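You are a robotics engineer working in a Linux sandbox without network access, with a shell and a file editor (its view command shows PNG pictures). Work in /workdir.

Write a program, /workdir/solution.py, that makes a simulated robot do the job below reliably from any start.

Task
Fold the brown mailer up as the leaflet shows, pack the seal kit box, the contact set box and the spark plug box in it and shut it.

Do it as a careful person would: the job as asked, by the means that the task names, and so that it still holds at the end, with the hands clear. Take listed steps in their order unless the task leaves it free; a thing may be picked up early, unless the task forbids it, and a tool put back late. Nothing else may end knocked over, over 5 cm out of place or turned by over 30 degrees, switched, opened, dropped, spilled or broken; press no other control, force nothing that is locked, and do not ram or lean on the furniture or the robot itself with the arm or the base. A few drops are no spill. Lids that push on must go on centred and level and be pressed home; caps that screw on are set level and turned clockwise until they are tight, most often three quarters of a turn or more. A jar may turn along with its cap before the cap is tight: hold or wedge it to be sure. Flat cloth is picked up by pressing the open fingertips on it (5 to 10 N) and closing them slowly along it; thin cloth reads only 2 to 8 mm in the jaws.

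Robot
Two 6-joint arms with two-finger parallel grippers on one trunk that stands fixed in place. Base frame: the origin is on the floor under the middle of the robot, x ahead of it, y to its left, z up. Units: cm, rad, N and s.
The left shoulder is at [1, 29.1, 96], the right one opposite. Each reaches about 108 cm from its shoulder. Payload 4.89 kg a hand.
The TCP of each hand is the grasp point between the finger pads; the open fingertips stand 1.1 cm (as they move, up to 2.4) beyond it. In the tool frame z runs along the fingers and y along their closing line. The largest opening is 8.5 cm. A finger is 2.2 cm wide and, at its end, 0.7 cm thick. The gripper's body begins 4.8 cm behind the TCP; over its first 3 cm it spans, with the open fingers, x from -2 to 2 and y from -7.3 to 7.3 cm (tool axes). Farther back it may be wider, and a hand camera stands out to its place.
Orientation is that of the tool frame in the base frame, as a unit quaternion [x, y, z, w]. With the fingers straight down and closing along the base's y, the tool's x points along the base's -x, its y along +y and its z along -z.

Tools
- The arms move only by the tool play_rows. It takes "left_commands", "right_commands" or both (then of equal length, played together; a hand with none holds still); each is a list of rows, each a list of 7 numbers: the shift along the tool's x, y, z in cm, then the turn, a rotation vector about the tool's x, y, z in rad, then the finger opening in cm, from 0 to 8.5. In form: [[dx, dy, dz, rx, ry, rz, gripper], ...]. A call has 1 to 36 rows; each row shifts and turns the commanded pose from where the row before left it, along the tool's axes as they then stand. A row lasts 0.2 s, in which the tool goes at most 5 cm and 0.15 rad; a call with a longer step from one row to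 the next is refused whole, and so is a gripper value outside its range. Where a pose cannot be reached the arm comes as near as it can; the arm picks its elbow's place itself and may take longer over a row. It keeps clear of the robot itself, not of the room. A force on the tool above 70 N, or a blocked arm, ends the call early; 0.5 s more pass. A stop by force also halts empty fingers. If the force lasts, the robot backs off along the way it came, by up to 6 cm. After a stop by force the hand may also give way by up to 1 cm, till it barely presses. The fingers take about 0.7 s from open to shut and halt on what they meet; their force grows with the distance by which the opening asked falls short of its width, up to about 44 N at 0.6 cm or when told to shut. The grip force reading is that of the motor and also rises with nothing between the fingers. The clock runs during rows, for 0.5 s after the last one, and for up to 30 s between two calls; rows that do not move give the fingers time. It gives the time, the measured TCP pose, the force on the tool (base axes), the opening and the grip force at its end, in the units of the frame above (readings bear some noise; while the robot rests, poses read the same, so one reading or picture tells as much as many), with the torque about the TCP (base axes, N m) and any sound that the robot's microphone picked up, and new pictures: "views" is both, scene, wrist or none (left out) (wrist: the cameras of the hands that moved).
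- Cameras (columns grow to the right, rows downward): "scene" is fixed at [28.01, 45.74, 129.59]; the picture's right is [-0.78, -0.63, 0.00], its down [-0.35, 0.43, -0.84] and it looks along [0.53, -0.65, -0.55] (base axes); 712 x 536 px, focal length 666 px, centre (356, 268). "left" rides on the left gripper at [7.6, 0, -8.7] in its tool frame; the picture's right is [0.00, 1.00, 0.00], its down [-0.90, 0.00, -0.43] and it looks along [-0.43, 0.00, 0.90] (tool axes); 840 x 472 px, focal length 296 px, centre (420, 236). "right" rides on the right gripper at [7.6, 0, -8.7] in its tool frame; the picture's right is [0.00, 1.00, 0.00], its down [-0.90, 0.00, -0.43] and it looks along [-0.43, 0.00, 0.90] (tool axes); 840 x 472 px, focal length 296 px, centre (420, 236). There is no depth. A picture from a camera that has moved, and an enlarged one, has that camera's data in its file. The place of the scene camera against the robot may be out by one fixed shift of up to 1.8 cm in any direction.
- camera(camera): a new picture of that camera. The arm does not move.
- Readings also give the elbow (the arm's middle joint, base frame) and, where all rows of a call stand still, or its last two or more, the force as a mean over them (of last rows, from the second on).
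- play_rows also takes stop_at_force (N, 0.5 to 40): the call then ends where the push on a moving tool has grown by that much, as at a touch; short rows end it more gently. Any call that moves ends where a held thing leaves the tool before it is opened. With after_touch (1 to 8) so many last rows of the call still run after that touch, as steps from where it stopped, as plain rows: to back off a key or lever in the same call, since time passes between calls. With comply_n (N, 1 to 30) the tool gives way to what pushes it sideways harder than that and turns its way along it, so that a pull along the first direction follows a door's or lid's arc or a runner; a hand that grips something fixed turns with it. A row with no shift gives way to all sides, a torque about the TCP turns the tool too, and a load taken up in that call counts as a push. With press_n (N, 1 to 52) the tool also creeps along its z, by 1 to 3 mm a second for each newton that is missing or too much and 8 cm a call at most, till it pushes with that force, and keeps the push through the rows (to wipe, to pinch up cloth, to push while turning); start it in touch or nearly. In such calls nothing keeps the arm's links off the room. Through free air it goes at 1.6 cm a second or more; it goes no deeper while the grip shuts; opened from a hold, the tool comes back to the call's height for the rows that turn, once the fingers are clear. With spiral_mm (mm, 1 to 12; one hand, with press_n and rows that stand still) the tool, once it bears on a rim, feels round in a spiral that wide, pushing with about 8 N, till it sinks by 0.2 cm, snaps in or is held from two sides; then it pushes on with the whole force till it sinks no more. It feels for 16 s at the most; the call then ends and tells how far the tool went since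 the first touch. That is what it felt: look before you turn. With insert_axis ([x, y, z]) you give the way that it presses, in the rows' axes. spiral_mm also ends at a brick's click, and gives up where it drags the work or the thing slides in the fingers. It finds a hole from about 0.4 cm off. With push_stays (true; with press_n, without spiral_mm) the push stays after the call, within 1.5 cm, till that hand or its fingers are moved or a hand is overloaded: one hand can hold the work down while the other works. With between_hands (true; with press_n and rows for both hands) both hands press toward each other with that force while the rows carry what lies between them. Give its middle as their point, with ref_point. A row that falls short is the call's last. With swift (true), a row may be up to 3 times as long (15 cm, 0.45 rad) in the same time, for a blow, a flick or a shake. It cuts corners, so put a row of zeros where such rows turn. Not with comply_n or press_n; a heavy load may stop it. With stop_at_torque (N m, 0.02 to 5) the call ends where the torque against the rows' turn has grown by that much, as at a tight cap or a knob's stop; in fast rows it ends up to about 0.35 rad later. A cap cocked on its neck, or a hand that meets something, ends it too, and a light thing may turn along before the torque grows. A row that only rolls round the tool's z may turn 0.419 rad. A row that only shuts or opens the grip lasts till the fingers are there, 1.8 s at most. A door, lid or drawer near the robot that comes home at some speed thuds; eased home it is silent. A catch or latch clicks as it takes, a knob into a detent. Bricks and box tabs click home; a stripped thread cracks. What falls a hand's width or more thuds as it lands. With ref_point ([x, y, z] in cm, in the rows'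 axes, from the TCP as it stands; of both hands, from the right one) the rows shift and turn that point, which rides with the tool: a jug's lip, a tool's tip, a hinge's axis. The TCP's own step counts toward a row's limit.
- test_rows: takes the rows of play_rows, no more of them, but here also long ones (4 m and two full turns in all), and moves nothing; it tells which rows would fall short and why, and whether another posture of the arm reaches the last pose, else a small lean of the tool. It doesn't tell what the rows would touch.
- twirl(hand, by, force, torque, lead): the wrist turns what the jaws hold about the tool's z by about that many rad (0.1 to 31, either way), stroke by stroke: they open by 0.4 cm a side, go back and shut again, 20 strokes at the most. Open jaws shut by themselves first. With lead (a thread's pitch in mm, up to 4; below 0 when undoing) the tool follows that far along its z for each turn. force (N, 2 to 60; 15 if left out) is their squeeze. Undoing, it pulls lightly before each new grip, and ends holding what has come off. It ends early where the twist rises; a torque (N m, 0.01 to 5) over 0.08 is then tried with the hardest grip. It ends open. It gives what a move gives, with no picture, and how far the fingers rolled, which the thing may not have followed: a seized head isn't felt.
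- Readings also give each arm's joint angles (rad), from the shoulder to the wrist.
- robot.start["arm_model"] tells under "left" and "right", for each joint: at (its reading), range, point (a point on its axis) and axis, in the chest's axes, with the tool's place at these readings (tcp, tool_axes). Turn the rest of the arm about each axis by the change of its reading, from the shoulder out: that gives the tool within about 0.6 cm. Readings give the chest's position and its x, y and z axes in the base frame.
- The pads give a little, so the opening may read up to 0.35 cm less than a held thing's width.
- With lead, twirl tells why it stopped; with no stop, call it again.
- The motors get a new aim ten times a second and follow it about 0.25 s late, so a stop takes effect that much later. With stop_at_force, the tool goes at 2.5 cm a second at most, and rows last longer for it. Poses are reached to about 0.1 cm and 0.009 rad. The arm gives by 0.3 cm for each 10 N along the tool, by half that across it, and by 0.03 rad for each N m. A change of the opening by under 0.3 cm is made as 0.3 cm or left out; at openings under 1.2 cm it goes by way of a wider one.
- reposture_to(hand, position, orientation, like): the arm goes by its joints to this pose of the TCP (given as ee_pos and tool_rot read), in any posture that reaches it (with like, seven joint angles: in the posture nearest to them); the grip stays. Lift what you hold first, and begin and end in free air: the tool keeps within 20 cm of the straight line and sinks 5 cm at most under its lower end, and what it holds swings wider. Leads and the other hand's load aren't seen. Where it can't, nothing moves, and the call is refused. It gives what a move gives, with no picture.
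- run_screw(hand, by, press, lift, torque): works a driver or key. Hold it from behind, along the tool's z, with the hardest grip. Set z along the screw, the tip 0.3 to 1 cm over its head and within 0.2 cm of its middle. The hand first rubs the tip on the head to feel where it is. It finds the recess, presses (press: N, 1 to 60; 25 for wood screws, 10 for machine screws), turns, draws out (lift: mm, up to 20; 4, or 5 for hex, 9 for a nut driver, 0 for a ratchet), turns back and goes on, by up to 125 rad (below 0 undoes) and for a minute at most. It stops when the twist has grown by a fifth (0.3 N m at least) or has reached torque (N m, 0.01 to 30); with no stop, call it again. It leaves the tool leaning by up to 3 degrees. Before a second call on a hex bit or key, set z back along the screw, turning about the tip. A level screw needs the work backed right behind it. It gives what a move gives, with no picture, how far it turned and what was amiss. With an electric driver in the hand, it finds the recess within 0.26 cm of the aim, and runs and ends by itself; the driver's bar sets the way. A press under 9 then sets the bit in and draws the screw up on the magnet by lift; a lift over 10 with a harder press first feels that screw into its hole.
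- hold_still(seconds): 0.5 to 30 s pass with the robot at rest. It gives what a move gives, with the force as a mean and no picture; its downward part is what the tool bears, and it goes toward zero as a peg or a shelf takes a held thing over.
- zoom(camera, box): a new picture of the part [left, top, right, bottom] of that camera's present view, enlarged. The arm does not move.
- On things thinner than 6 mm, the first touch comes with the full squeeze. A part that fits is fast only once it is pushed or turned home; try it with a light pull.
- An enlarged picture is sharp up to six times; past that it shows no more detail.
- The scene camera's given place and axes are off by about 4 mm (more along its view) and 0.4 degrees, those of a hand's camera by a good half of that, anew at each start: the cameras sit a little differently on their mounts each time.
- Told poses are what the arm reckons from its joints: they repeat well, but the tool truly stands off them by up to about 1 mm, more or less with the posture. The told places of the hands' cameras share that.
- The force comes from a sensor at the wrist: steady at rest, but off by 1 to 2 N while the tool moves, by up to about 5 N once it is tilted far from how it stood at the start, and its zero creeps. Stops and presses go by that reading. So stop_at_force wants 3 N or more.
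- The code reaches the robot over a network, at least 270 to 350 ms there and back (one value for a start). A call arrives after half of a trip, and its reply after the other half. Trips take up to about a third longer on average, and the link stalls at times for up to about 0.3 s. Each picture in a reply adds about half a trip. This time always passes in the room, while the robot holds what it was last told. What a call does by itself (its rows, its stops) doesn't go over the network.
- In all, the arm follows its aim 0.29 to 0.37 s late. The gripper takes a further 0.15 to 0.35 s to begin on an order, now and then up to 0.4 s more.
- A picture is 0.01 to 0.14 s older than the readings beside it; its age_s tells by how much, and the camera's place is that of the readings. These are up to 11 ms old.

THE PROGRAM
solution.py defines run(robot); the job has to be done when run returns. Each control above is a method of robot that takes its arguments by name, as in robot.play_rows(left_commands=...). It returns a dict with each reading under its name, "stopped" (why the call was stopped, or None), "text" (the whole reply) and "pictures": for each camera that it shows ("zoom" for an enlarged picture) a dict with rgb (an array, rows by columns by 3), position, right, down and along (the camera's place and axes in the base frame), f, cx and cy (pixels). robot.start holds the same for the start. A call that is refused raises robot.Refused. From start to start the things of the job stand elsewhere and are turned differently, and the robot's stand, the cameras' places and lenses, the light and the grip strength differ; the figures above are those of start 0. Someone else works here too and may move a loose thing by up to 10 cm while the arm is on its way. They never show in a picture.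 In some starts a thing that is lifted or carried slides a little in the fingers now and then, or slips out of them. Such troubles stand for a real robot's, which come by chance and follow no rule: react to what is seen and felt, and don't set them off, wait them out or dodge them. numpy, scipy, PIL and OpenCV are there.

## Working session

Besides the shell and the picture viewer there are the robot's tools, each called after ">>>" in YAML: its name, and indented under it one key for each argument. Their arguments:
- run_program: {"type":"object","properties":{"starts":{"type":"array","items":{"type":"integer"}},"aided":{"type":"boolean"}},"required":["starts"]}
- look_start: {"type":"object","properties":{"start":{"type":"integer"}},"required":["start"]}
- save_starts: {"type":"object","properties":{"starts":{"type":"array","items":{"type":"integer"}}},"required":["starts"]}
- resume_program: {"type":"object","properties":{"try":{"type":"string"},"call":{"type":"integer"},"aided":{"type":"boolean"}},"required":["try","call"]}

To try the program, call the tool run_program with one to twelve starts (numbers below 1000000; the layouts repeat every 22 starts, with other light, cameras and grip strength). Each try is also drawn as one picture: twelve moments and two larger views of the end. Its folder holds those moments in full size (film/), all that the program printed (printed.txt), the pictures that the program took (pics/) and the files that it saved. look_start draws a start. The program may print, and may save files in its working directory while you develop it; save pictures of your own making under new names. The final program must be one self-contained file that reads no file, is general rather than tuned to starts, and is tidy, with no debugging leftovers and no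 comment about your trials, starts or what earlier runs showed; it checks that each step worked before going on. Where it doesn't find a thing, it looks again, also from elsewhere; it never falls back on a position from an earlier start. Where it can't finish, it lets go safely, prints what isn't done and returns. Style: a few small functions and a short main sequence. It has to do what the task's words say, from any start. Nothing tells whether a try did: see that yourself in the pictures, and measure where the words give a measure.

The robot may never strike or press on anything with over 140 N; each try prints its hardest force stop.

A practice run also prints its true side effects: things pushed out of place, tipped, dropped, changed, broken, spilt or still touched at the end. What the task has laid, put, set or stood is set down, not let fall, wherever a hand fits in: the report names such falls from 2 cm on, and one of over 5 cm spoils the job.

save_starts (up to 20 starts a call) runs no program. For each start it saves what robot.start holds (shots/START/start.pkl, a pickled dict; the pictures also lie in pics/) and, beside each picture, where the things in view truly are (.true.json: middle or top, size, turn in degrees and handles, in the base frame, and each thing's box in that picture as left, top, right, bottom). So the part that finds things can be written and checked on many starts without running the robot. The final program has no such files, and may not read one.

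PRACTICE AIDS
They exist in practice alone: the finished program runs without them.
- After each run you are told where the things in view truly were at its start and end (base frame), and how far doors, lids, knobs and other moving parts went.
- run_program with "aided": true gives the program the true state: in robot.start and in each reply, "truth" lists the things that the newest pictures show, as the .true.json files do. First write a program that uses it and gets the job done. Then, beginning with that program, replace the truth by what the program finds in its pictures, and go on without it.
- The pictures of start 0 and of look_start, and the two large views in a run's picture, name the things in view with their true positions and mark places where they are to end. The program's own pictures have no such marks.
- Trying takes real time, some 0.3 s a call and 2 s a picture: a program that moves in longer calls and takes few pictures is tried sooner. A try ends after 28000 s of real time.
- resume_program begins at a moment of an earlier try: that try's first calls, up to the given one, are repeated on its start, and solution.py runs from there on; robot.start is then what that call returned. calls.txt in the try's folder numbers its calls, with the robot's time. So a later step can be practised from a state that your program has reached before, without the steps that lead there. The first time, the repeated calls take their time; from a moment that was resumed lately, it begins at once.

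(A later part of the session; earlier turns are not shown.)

View /tmp/m.png

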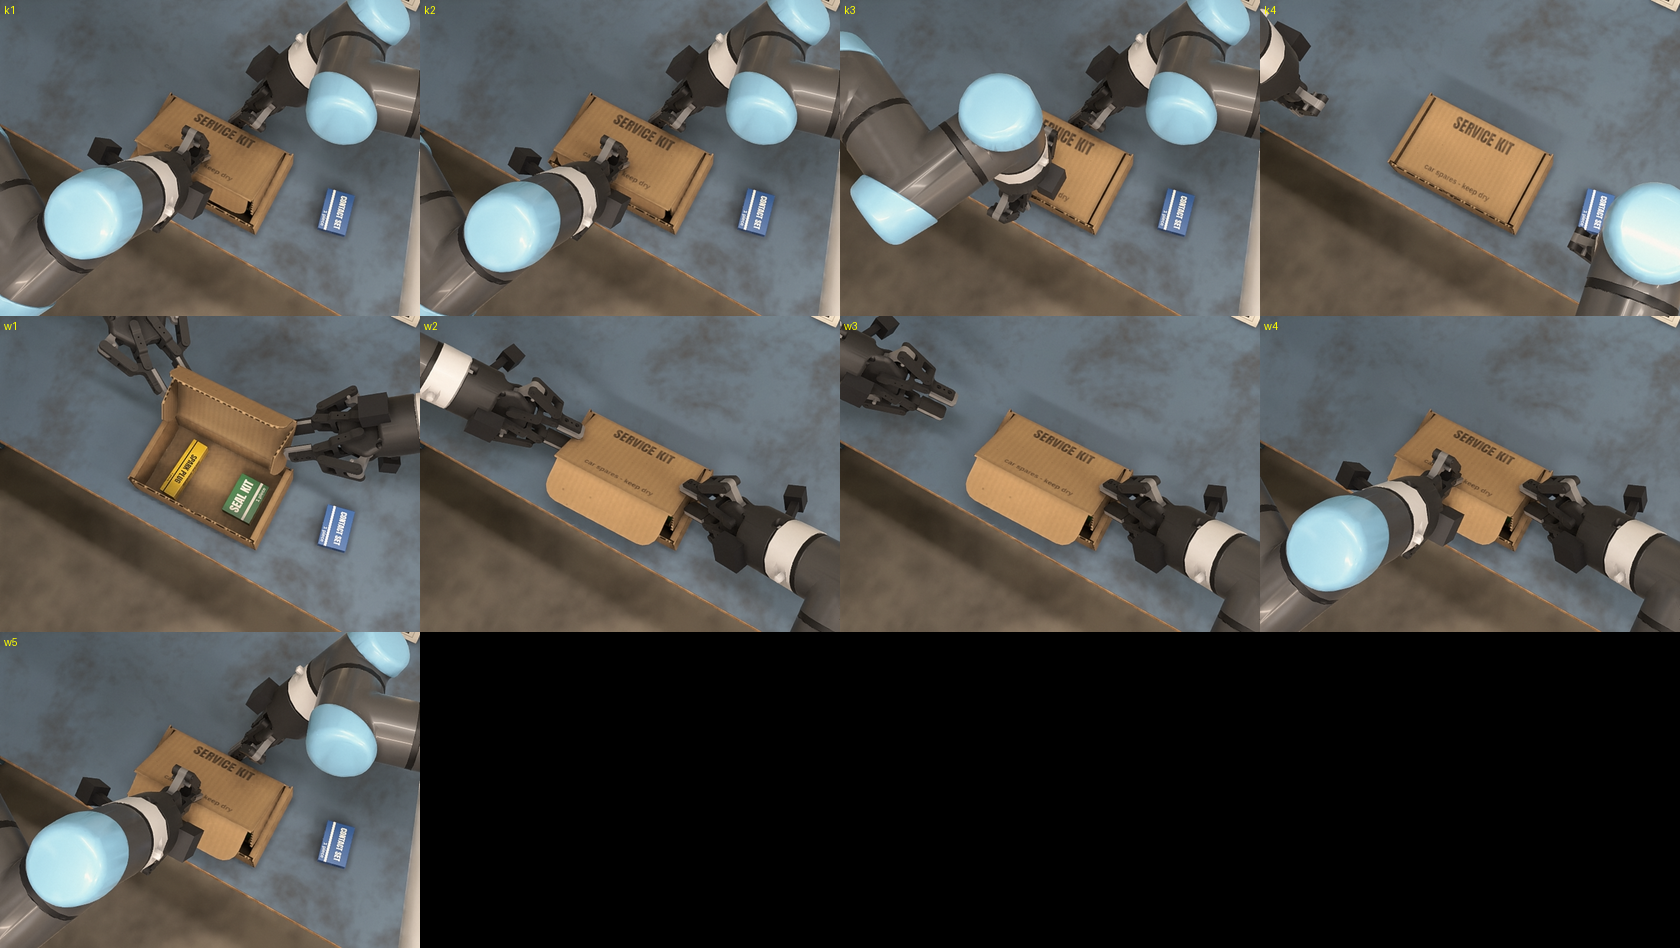

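```bash
cd /workdir/dev; cat tops.py rect.py; python3 - <<'E'
import json,numpy as np
for n in range(22):
    T={}
    for c in ['scene','left','right']:
        for t in json.load(open(f'/workdir/shots/{n}/pics/000_{c}.true.json'))['things']: T[t['name']]=t
    m=T.get('brown mailer')
    s=f"{n:2d} M{m['centre'][:2]} {m['yaw']+90:4.0f} "
    for k,sg in (('seal kit box',-1),('contact set box',-1),('spark plug box',1)):
        t=T.get(k)
        if not t: s+=' | --'; continue
        p=np.array(t['centre'][:2]); d=p-[6,42*sg]; d2=p-[6,-42*sg]
        rel=(t['yaw']-np.degrees(np.arctan2(d[1],d[0]))+90)%180-90
        s+=f" | {t['centre'][:2]} y{t['yaw']:.0f} d{np.hypot(*d):.0f}/{np.hypot(*d2):.0f} r{rel:.0f}"
    print(s,[k for k in T if 'mailer' not in k and 'box' not in k])
print(T['seal kit box'],T['spark plug box'])
E
```

```text
import pickle,numpy as np,cv2
from rect import rect
tiles=[]
for i in range(22):
    s=pickle.load(open(f'../shots/{i}/start.pkl','rb'))
    ims=[rect(s['pictures'][c],(0,0),0,74,(30,125),(-65,65),3) for c in ('scene','left','right')]
    im=ims[0].copy()
    for k in (1,2):
        m=ims[k].max(-1)>60
        if k==2: m[:,:195]&=ims[1].max(-1)[:,:195]<=60
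        im[m]=ims[k][m]
    for x in range(40,125,10): cv2.line(im,(0,(125-x)*3),(390,(125-x)*3),(255,255,255) if x%20 else (255,0,0),1); cv2.putText(im,str(x),(0,(125-x)*3),0,.35,(255,255,0))
    cv2.line(im,(195,0),(195,285),(255,0,0),1)
    cv2.putText(im,str(i),(350,20),0,.7,(255,255,0),2)
    tiles.append(im)
tiles+=[tiles[0]*0]*3
cv2.imwrite('/tmp/m.png',np.vstack([np.hstack(tiles[r*5:r*5+5]) for r in range(5)])[...,::-1])
import numpy as np, cv2, pickle, sys
def rect(P,c,yaw,z,ur,vr,s):
    # u: toward lid, v: to the left
    u=np.arange(ur[1],ur[0],-1/s); v=np.arange(vr[1],vr[0],-1/s)
    U,V=np.meshgrid(u,v,indexing='ij')
    a=np.radians(yaw)
    X=np.stack([c[0]+U*np.cos(a)-V*np.sin(a),c[1]+U*np.sin(a)+V*np.cos(a),np.full_like(U,z)],-1)-P['position']
    d=X@P['along']
    mx=(X@P['right'])/d*P['f']+P['cx']-.5; my=(X@P['down'])/d*P['f']+P['cy']-.5
    return cv2.remap(P['rgb'],mx.astype('f4'),my.astype('f4'),cv2.INTER_CUBIC)
if __name__=='__main__':
    P=pickle.load(open('../runs/004_start1/a.pkl','rb'))
    s=36
    im=rect(P,(66.4,4.2),1.0,74.3,(-13,29),(-24,24),s).copy()
    for u in range(-13,29):
        y=int((29-u)*s); cv2.line(im,(0,y),(im.shape[1],y),(255,0,0) if u%5==0 else (150,150,150),1); cv2.putText(im,str(u),(2,y),0,.45,(255,255,255))
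    for v in range(-24,24):
        x=int((24-v)*s); cv2.line(im,(x,0),(x,im.shape[0]),(255,0,0) if v%5==0 else (150,150,150),1); cv2.putText(im,str(v),(x,12),0,.45,(255,255,255))
    cv2.imwrite('/tmp/m.png',im[...,::-1])
 0 M[67.4, -10.3]    4  | [81.0, -29.7] y86 d76/104 r77 | [88.4, -34.7] y-65 d83/113 r-70 | [85.9, 17.5] y-126 d84/100 r71 []
 1 M[66.4, 4.2]    1  | [85.7, -33.1] y91 d80/110 r85 | [81.7, -16.3] y-81 d80/96 r80 | [91.9, 34.4] y-142 d86/115 r43 []
 2 M[60.0, 0.1]  -12  | [72.0, -22.1] y155 d69/92 r-42 | [79.0, -34.3] y170 d73/106 r-16 | [85.4, 29.6] y-104 d80/107 r85 []
 3 M[60.2, 12.8]   24  | [76.4, -17.2] y-97 d75/92 r64 | [81.4, -1.6] y52 d86/87 r24 | [88.7, 37.6] y67 d83/115 r70 []
 4 M[70.9, 0.5]  -15  | [80.5, -25.7] y-139 d76/101 r29 | [93.7, -20.0] y169 d90/107 r-25 | [96.8, 41.8] y92 d91/124 r-88 []
 5 M[73.5, 4.7]   13  | [88.6, -19.9] y-99 d86/103 r66 | [77.0, -23.2] y-74 d73/96 r-89 | [85.1, 37.1] y-81 d79/112 r-77 []
 6 M[74.7, 1.3]   35  | [96.1, -19.3] y-147 d93/109 r19 | [67.7, -22.6] y134 d65/89 r-63 | [86.7, 38.3] y-31 d81/114 r-28 []
 7 M[69.5, 6.0]   26  | [78.3, -25.5] y-42 d74/99 r-55 | [89.5, -12.3] y-82 d89/100 r78 | [90.5, 26.8] y132 d86/109 r-38 []
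 8 M[65.1, 5.0]   -9  | [76.4, -31.3] y-173 d71/102 r-2 | [100.3, -20.1] y-178 d97/113 r-11 | [76.5, 36.6] y-56 d71/106 r-52 []
 9 M[75.5, 4.8]    5  | [96.0, -23.9] y172 d92/112 r-19 | [85.1, -23.4] y92 d81/103 r79 | [91.4, 25.4] y-6 d87/109 r5 []
10 M[75.7, -7.6]   21  | [67.7, -30.0] y-95 d63/95 r74 | [94.2, -25.1] y-40 d90/111 r-51 | [97.9, 22.2] y155 d94/112 r-13 []
11 M[77.8, -3.0]    1  | [72.8, -33.5] y2 d67/101 r-5 | [73.0, -46.8] y-42 d67/111 r-38 | [80.5, 23.1] y132 d77/99 r-34 []
12 M[74.2, -10.7]   10  | [86.4, -39.6] y149 d80/115 r-33 | [75.9, -40.8] y-27 d70/108 r-28 | [90.7, 19.3] y-165 d88/105 r30 []
13 M[64.5, 8.5]   26  | [88.2, -22.9] y41 d84/105 r28 | [99.7, -4.9] y113 d101/105 r-89 | [87.2, 40.7] y62 d81/116 r63 []
14 M[78.4, 17.2]    8  | [92.6, -4.1] y26 d95/98 r2 | [92.5, -22.9] y-151 d89/108 r17 | [87.9, 35.5] y152 d82/113 r-23 []
15 M[57.5, -0.3]    5  | [70.7, -26.9] y-168 d66/95 r-1 | [84.6, -20.4] y-82 d82/100 r83 | [74.5, 34.0] y170 d69/102 r-3 []
16 M[55.6, 2.8]    3  | [83.4, -14.2] y-84 d82/96 r76 | [72.5, -30.7] y163 d67/99 r-27 | [76.1, 22.4] y-86 d73/95 r-70 []
17 M[61.1, 11.3]  -29  | [61.7, -11.6] y96 d63/77 r67 | [69.9, -23.1] y-51 d67/91 r-67 | [72.5, 36.8] y-58 d67/103 r-54 []
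18 M[69.5, 13.8]  -26  | [92.6, -17.0] y18 d90/105 r2 | [62.3, -17.6] y-172 d61/82 r-15 | [99.7, 28.7] y29 d95/117 r37 []
19 M[69.6, -10.5]  -30  | [63.8, -39.3] y152 d58/100 r-31 | [76.8, -45.5] y-124 d71/113 r59 | [76.7, 24.2] y130 d73/97 r-36 []
20 M[76.6, 0.0]  121  | [68.6, -25.4] y-113 d65/92 r52 | [80.6, -21.9] y-91 d77/98 r74 | [76.5, 40.3] y89 d71/108 r-90 []
21 M[66.4, 9.0]  -28  | [75.1, -22.5] y73 d72/95 r57 | [94.6, -28.6] y-62 d90/113 r-71 | [90.0, 29.6] y-96 d85/110 r-88 []
{'name': 'seal kit box', 'centre': [75.1, -22.5, 74.9], 'size': [6.0, 4.5, 1.8], 'yaw': 73.0, 'tilt': 0, 'foot_top_z': [74.0, 75.8], 'box': [433, 209, 481, 250]} {'name': 'spark plug box', 'centre': [90.0, 29.6, 75.1], 'size': [8.8, 2.4, 2.2], 'yaw': -96.0, 'tilt': 0, 'foot_top_z': [74.0, 76.2], 'box': [723, 298, 792, 321]}
```

```bash
cd /workdir/dev; python3 tops.py
```

```text
(no output)
```

View /tmp/m.png

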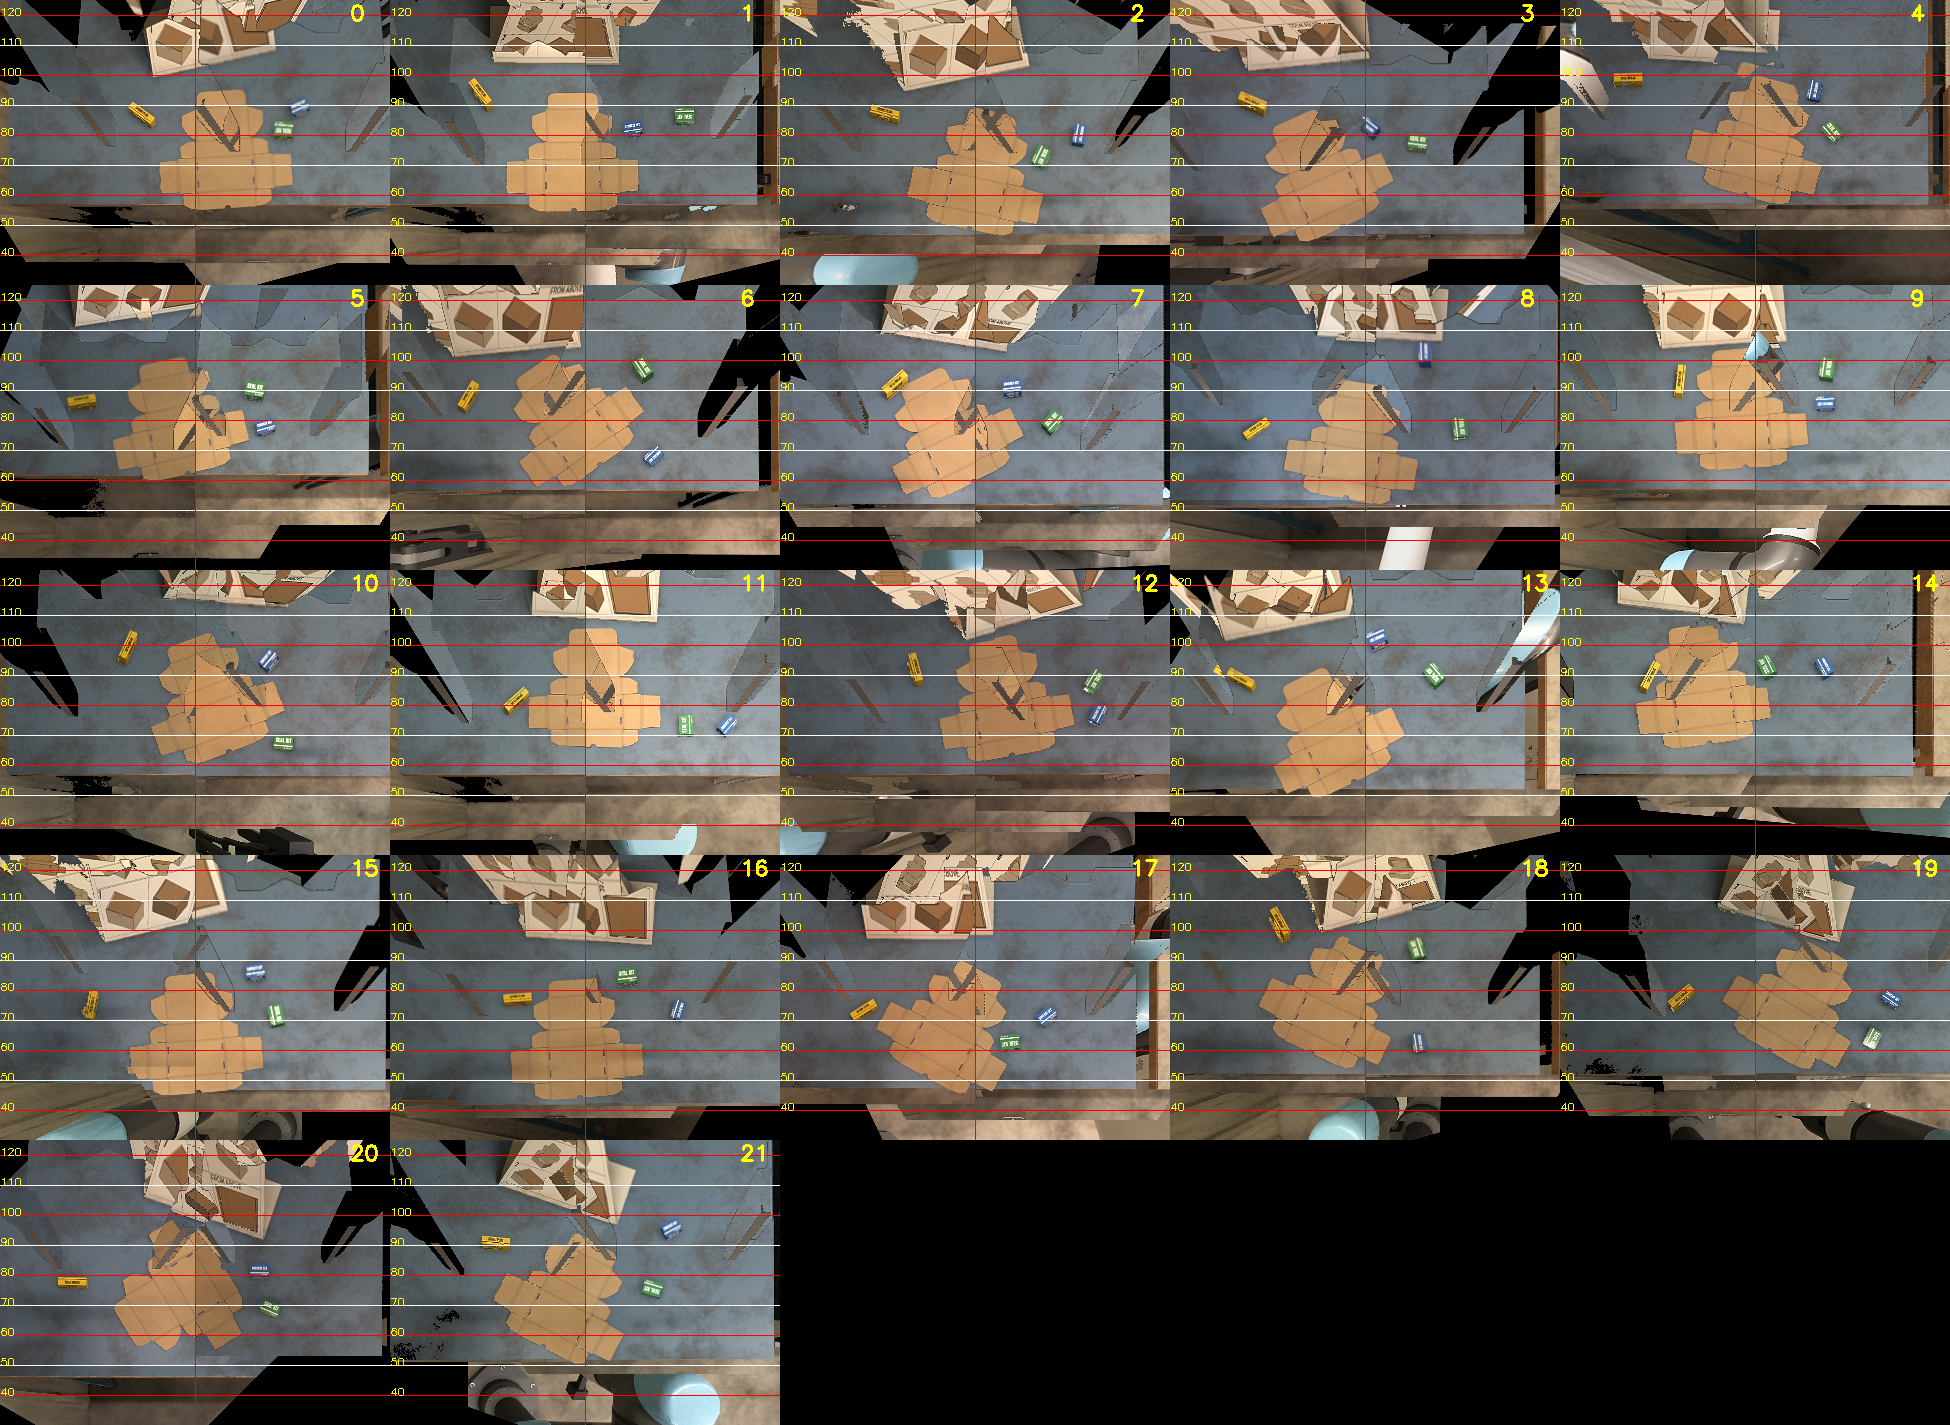

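```bash
cd /workdir/dev; cat hand.py; python3 - <<'E'
import pickle,cv2,numpy as np
t=[]
for i in (5,12):
    s=pickle.load(open(f'../shots/{i}/start.pkl','rb'))
    t.append(np.hstack([s['pictures'][c]['rgb'] for c in ('left','right')]))
cv2.imwrite('/tmp/m.png',np.vstack(t)[...,::-1])
for i in range(22):
    s=pickle.load(open(f'../shots/{i}/start.pkl','rb'))
    print(i,s['left_ee_pos'],s['right_ee_pos'],round(s['pictures']['left']['f']),end=' | ')
print([k for k in s], [k for k in s['pictures']['left']])
E
```

```text
import numpy as np
A=np.array
def boxpts(x,y,z,s=.5):
    g=[np.linspace(a,b,max(2,int(np.ceil(abs(b-a)/s))+1)) for a,b in (x,y,z)]
    P=np.stack(np.meshgrid(*g,indexing='ij'),-1)
    m=np.ones(P.shape[:3],bool); m[1:-1,1:-1,1:-1]=False
    return P[m]
def cyl(r,z,s=.8):
    a=np.linspace(0,2*np.pi,int(2*np.pi*r/s),endpoint=False)
    return A([(r*np.cos(t),r*np.sin(t),k) for t in a for k in np.linspace(*z,int(abs(z[1]-z[0])/s)+2)])
def tiplen(g): return np.interp(g,[0,2,4.5,6.5,8.5],[2.36,2.39,2.16,1.75,1.08])
_c={}
def parts(g):
    g=round(g*4)/4
    if g in _c: return _c[g]
    t=tiplen(g); h=g/2; f=g/8.5
    both=lambda P: np.r_[P,P*[1,-1,1]]
    def slab(st,s=.5):
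        out=[]
        for a,b in zip(st,st[1:]):
            for k in np.linspace(0,1,int(abs(a[0]-b[0])/s)+2):
                z,y0,y1,x=A(a)+(A(b)-A(a))*k; out.append(boxpts((-x,x),(y0,y1),(z,z)))
        return both(np.concatenate(out))
    d={'tip':slab([(t,h,h+.42,1.07),(t-.4,h,h+.7,1.07),(t-1.5,h,h+.9,1.07)]),
       'pad':slab([(t-1.5,h,h+.9,1.07),(t-3.75,h,h+1.4,1.07)]),
       'link':slab([(t-3.75,h,h+1.5,1.35),(t-4.3,h,h+2.2,1.9),(t-5.0,h*.9,h+3.1,1.9),(t-5.8,h*.8,h+3.5-.5*f,1.9),(-6.5+.6*f,0,6.3+f,1.9),(-8,0,6.3+.7*f,1.9)]),
       'body':np.r_[boxpts((-3.1,3.1),(-4.2,4.2),(-7,-9)),cyl(4.1,(-9,-19))],
       'wrist':cyl(4.6,(-19,-29)),
       'cam':np.r_[boxpts((7.2,10.4),(-1.4,1.4),(-8.2,-11.6)),boxpts((4,8),(-.7,.7),(-10.3,-11.7))],
       'box':boxpts((-5.4,-3.5),(-2,2),(-9,-12.5))}
    _c[g]=d; return d
0 [55.35, 8.29, 107.79] [54.68, -32.8, 106.1] 296 | 1 [52.97, 18.33, 101.44] [59.27, -25.11, 105.72] 296 | 2 [56.7, 20.96, 102.75] [58.72, -28.04, 98.75] 296 | 3 [51.68, 37.39, 100.85] [54.2, -14.25, 99.27] 296 | 4 [70.51, 34.11, 98.23] [64.79, -32.06, 103.73] 296 | 5 [50.83, 23.61, 104.86] [60.36, -23.83, 98.34] 296 | 6 [64.55, 29.43, 101.05] [52.89, -18.45, 108.0] 296 | 7 [59.85, 21.67, 98.39] [52.65, -19.23, 101.09] 296 | 8 [69.36, 33.65, 101.24] [59.86, -30.02, 99.19] 296 | 9 [61.23, 27.99, 107.07] [67.8, -30.12, 102.02] 296 | 10 [56.16, 20.73, 106.84] [65.53, -38.94, 98.73] 296 | 11 [52.58, 19.43, 107.84] [57.72, -28.82, 106.6] 296 | 12 [54.87, 11.4, 105.91] [59.81, -32.24, 98.17] 296 | 13 [59.22, 28.04, 102.44] [59.17, -20.63, 102.13] 296 | 14 [65.66, 44.39, 99.8] [62.72, -16.7, 104.64] 296 | 15 [69.98, 21.6, 98.98] [55.67, -29.29, 101.92] 296 | 16 [53.91, 15.57, 103.73] [57.74, -21.57, 103.16] 296 | 17 [58.61, 24.2, 103.8] [52.82, -18.82, 102.05] 296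 | 18 [61.54, 27.55, 99.93] [60.31, -24.74, 99.68] 296 | 19 [54.48, 13.22, 102.43] [68.0, -42.04, 104.0] 296 | 20 [65.3, 29.4, 99.37] [68.53, -28.0, 99.11] 296 | 21 [66.4, 26.82, 97.74] [64.4, -28.03, 106.72] 296 | ['stopped', 'text', 't', 'left_ee_pos', 'left_tool_rot', 'left_wrist_force', 'left_moment', 'left_gripper_width', 'left_gripper_force', 'left_joint angles', 'left_elbow', 'right_ee_pos', 'right_tool_rot', 'right_wrist_force', 'right_moment', 'right_gripper_width', 'right_gripper_force', 'right_joint angles', 'right_elbow', 'chest position', 'chest axes', 'pictures', 'arm_model'] ['position', 'right', 'down', 'along', 'f', 'cx', 'cy', 'age_s', 'rgb']
```

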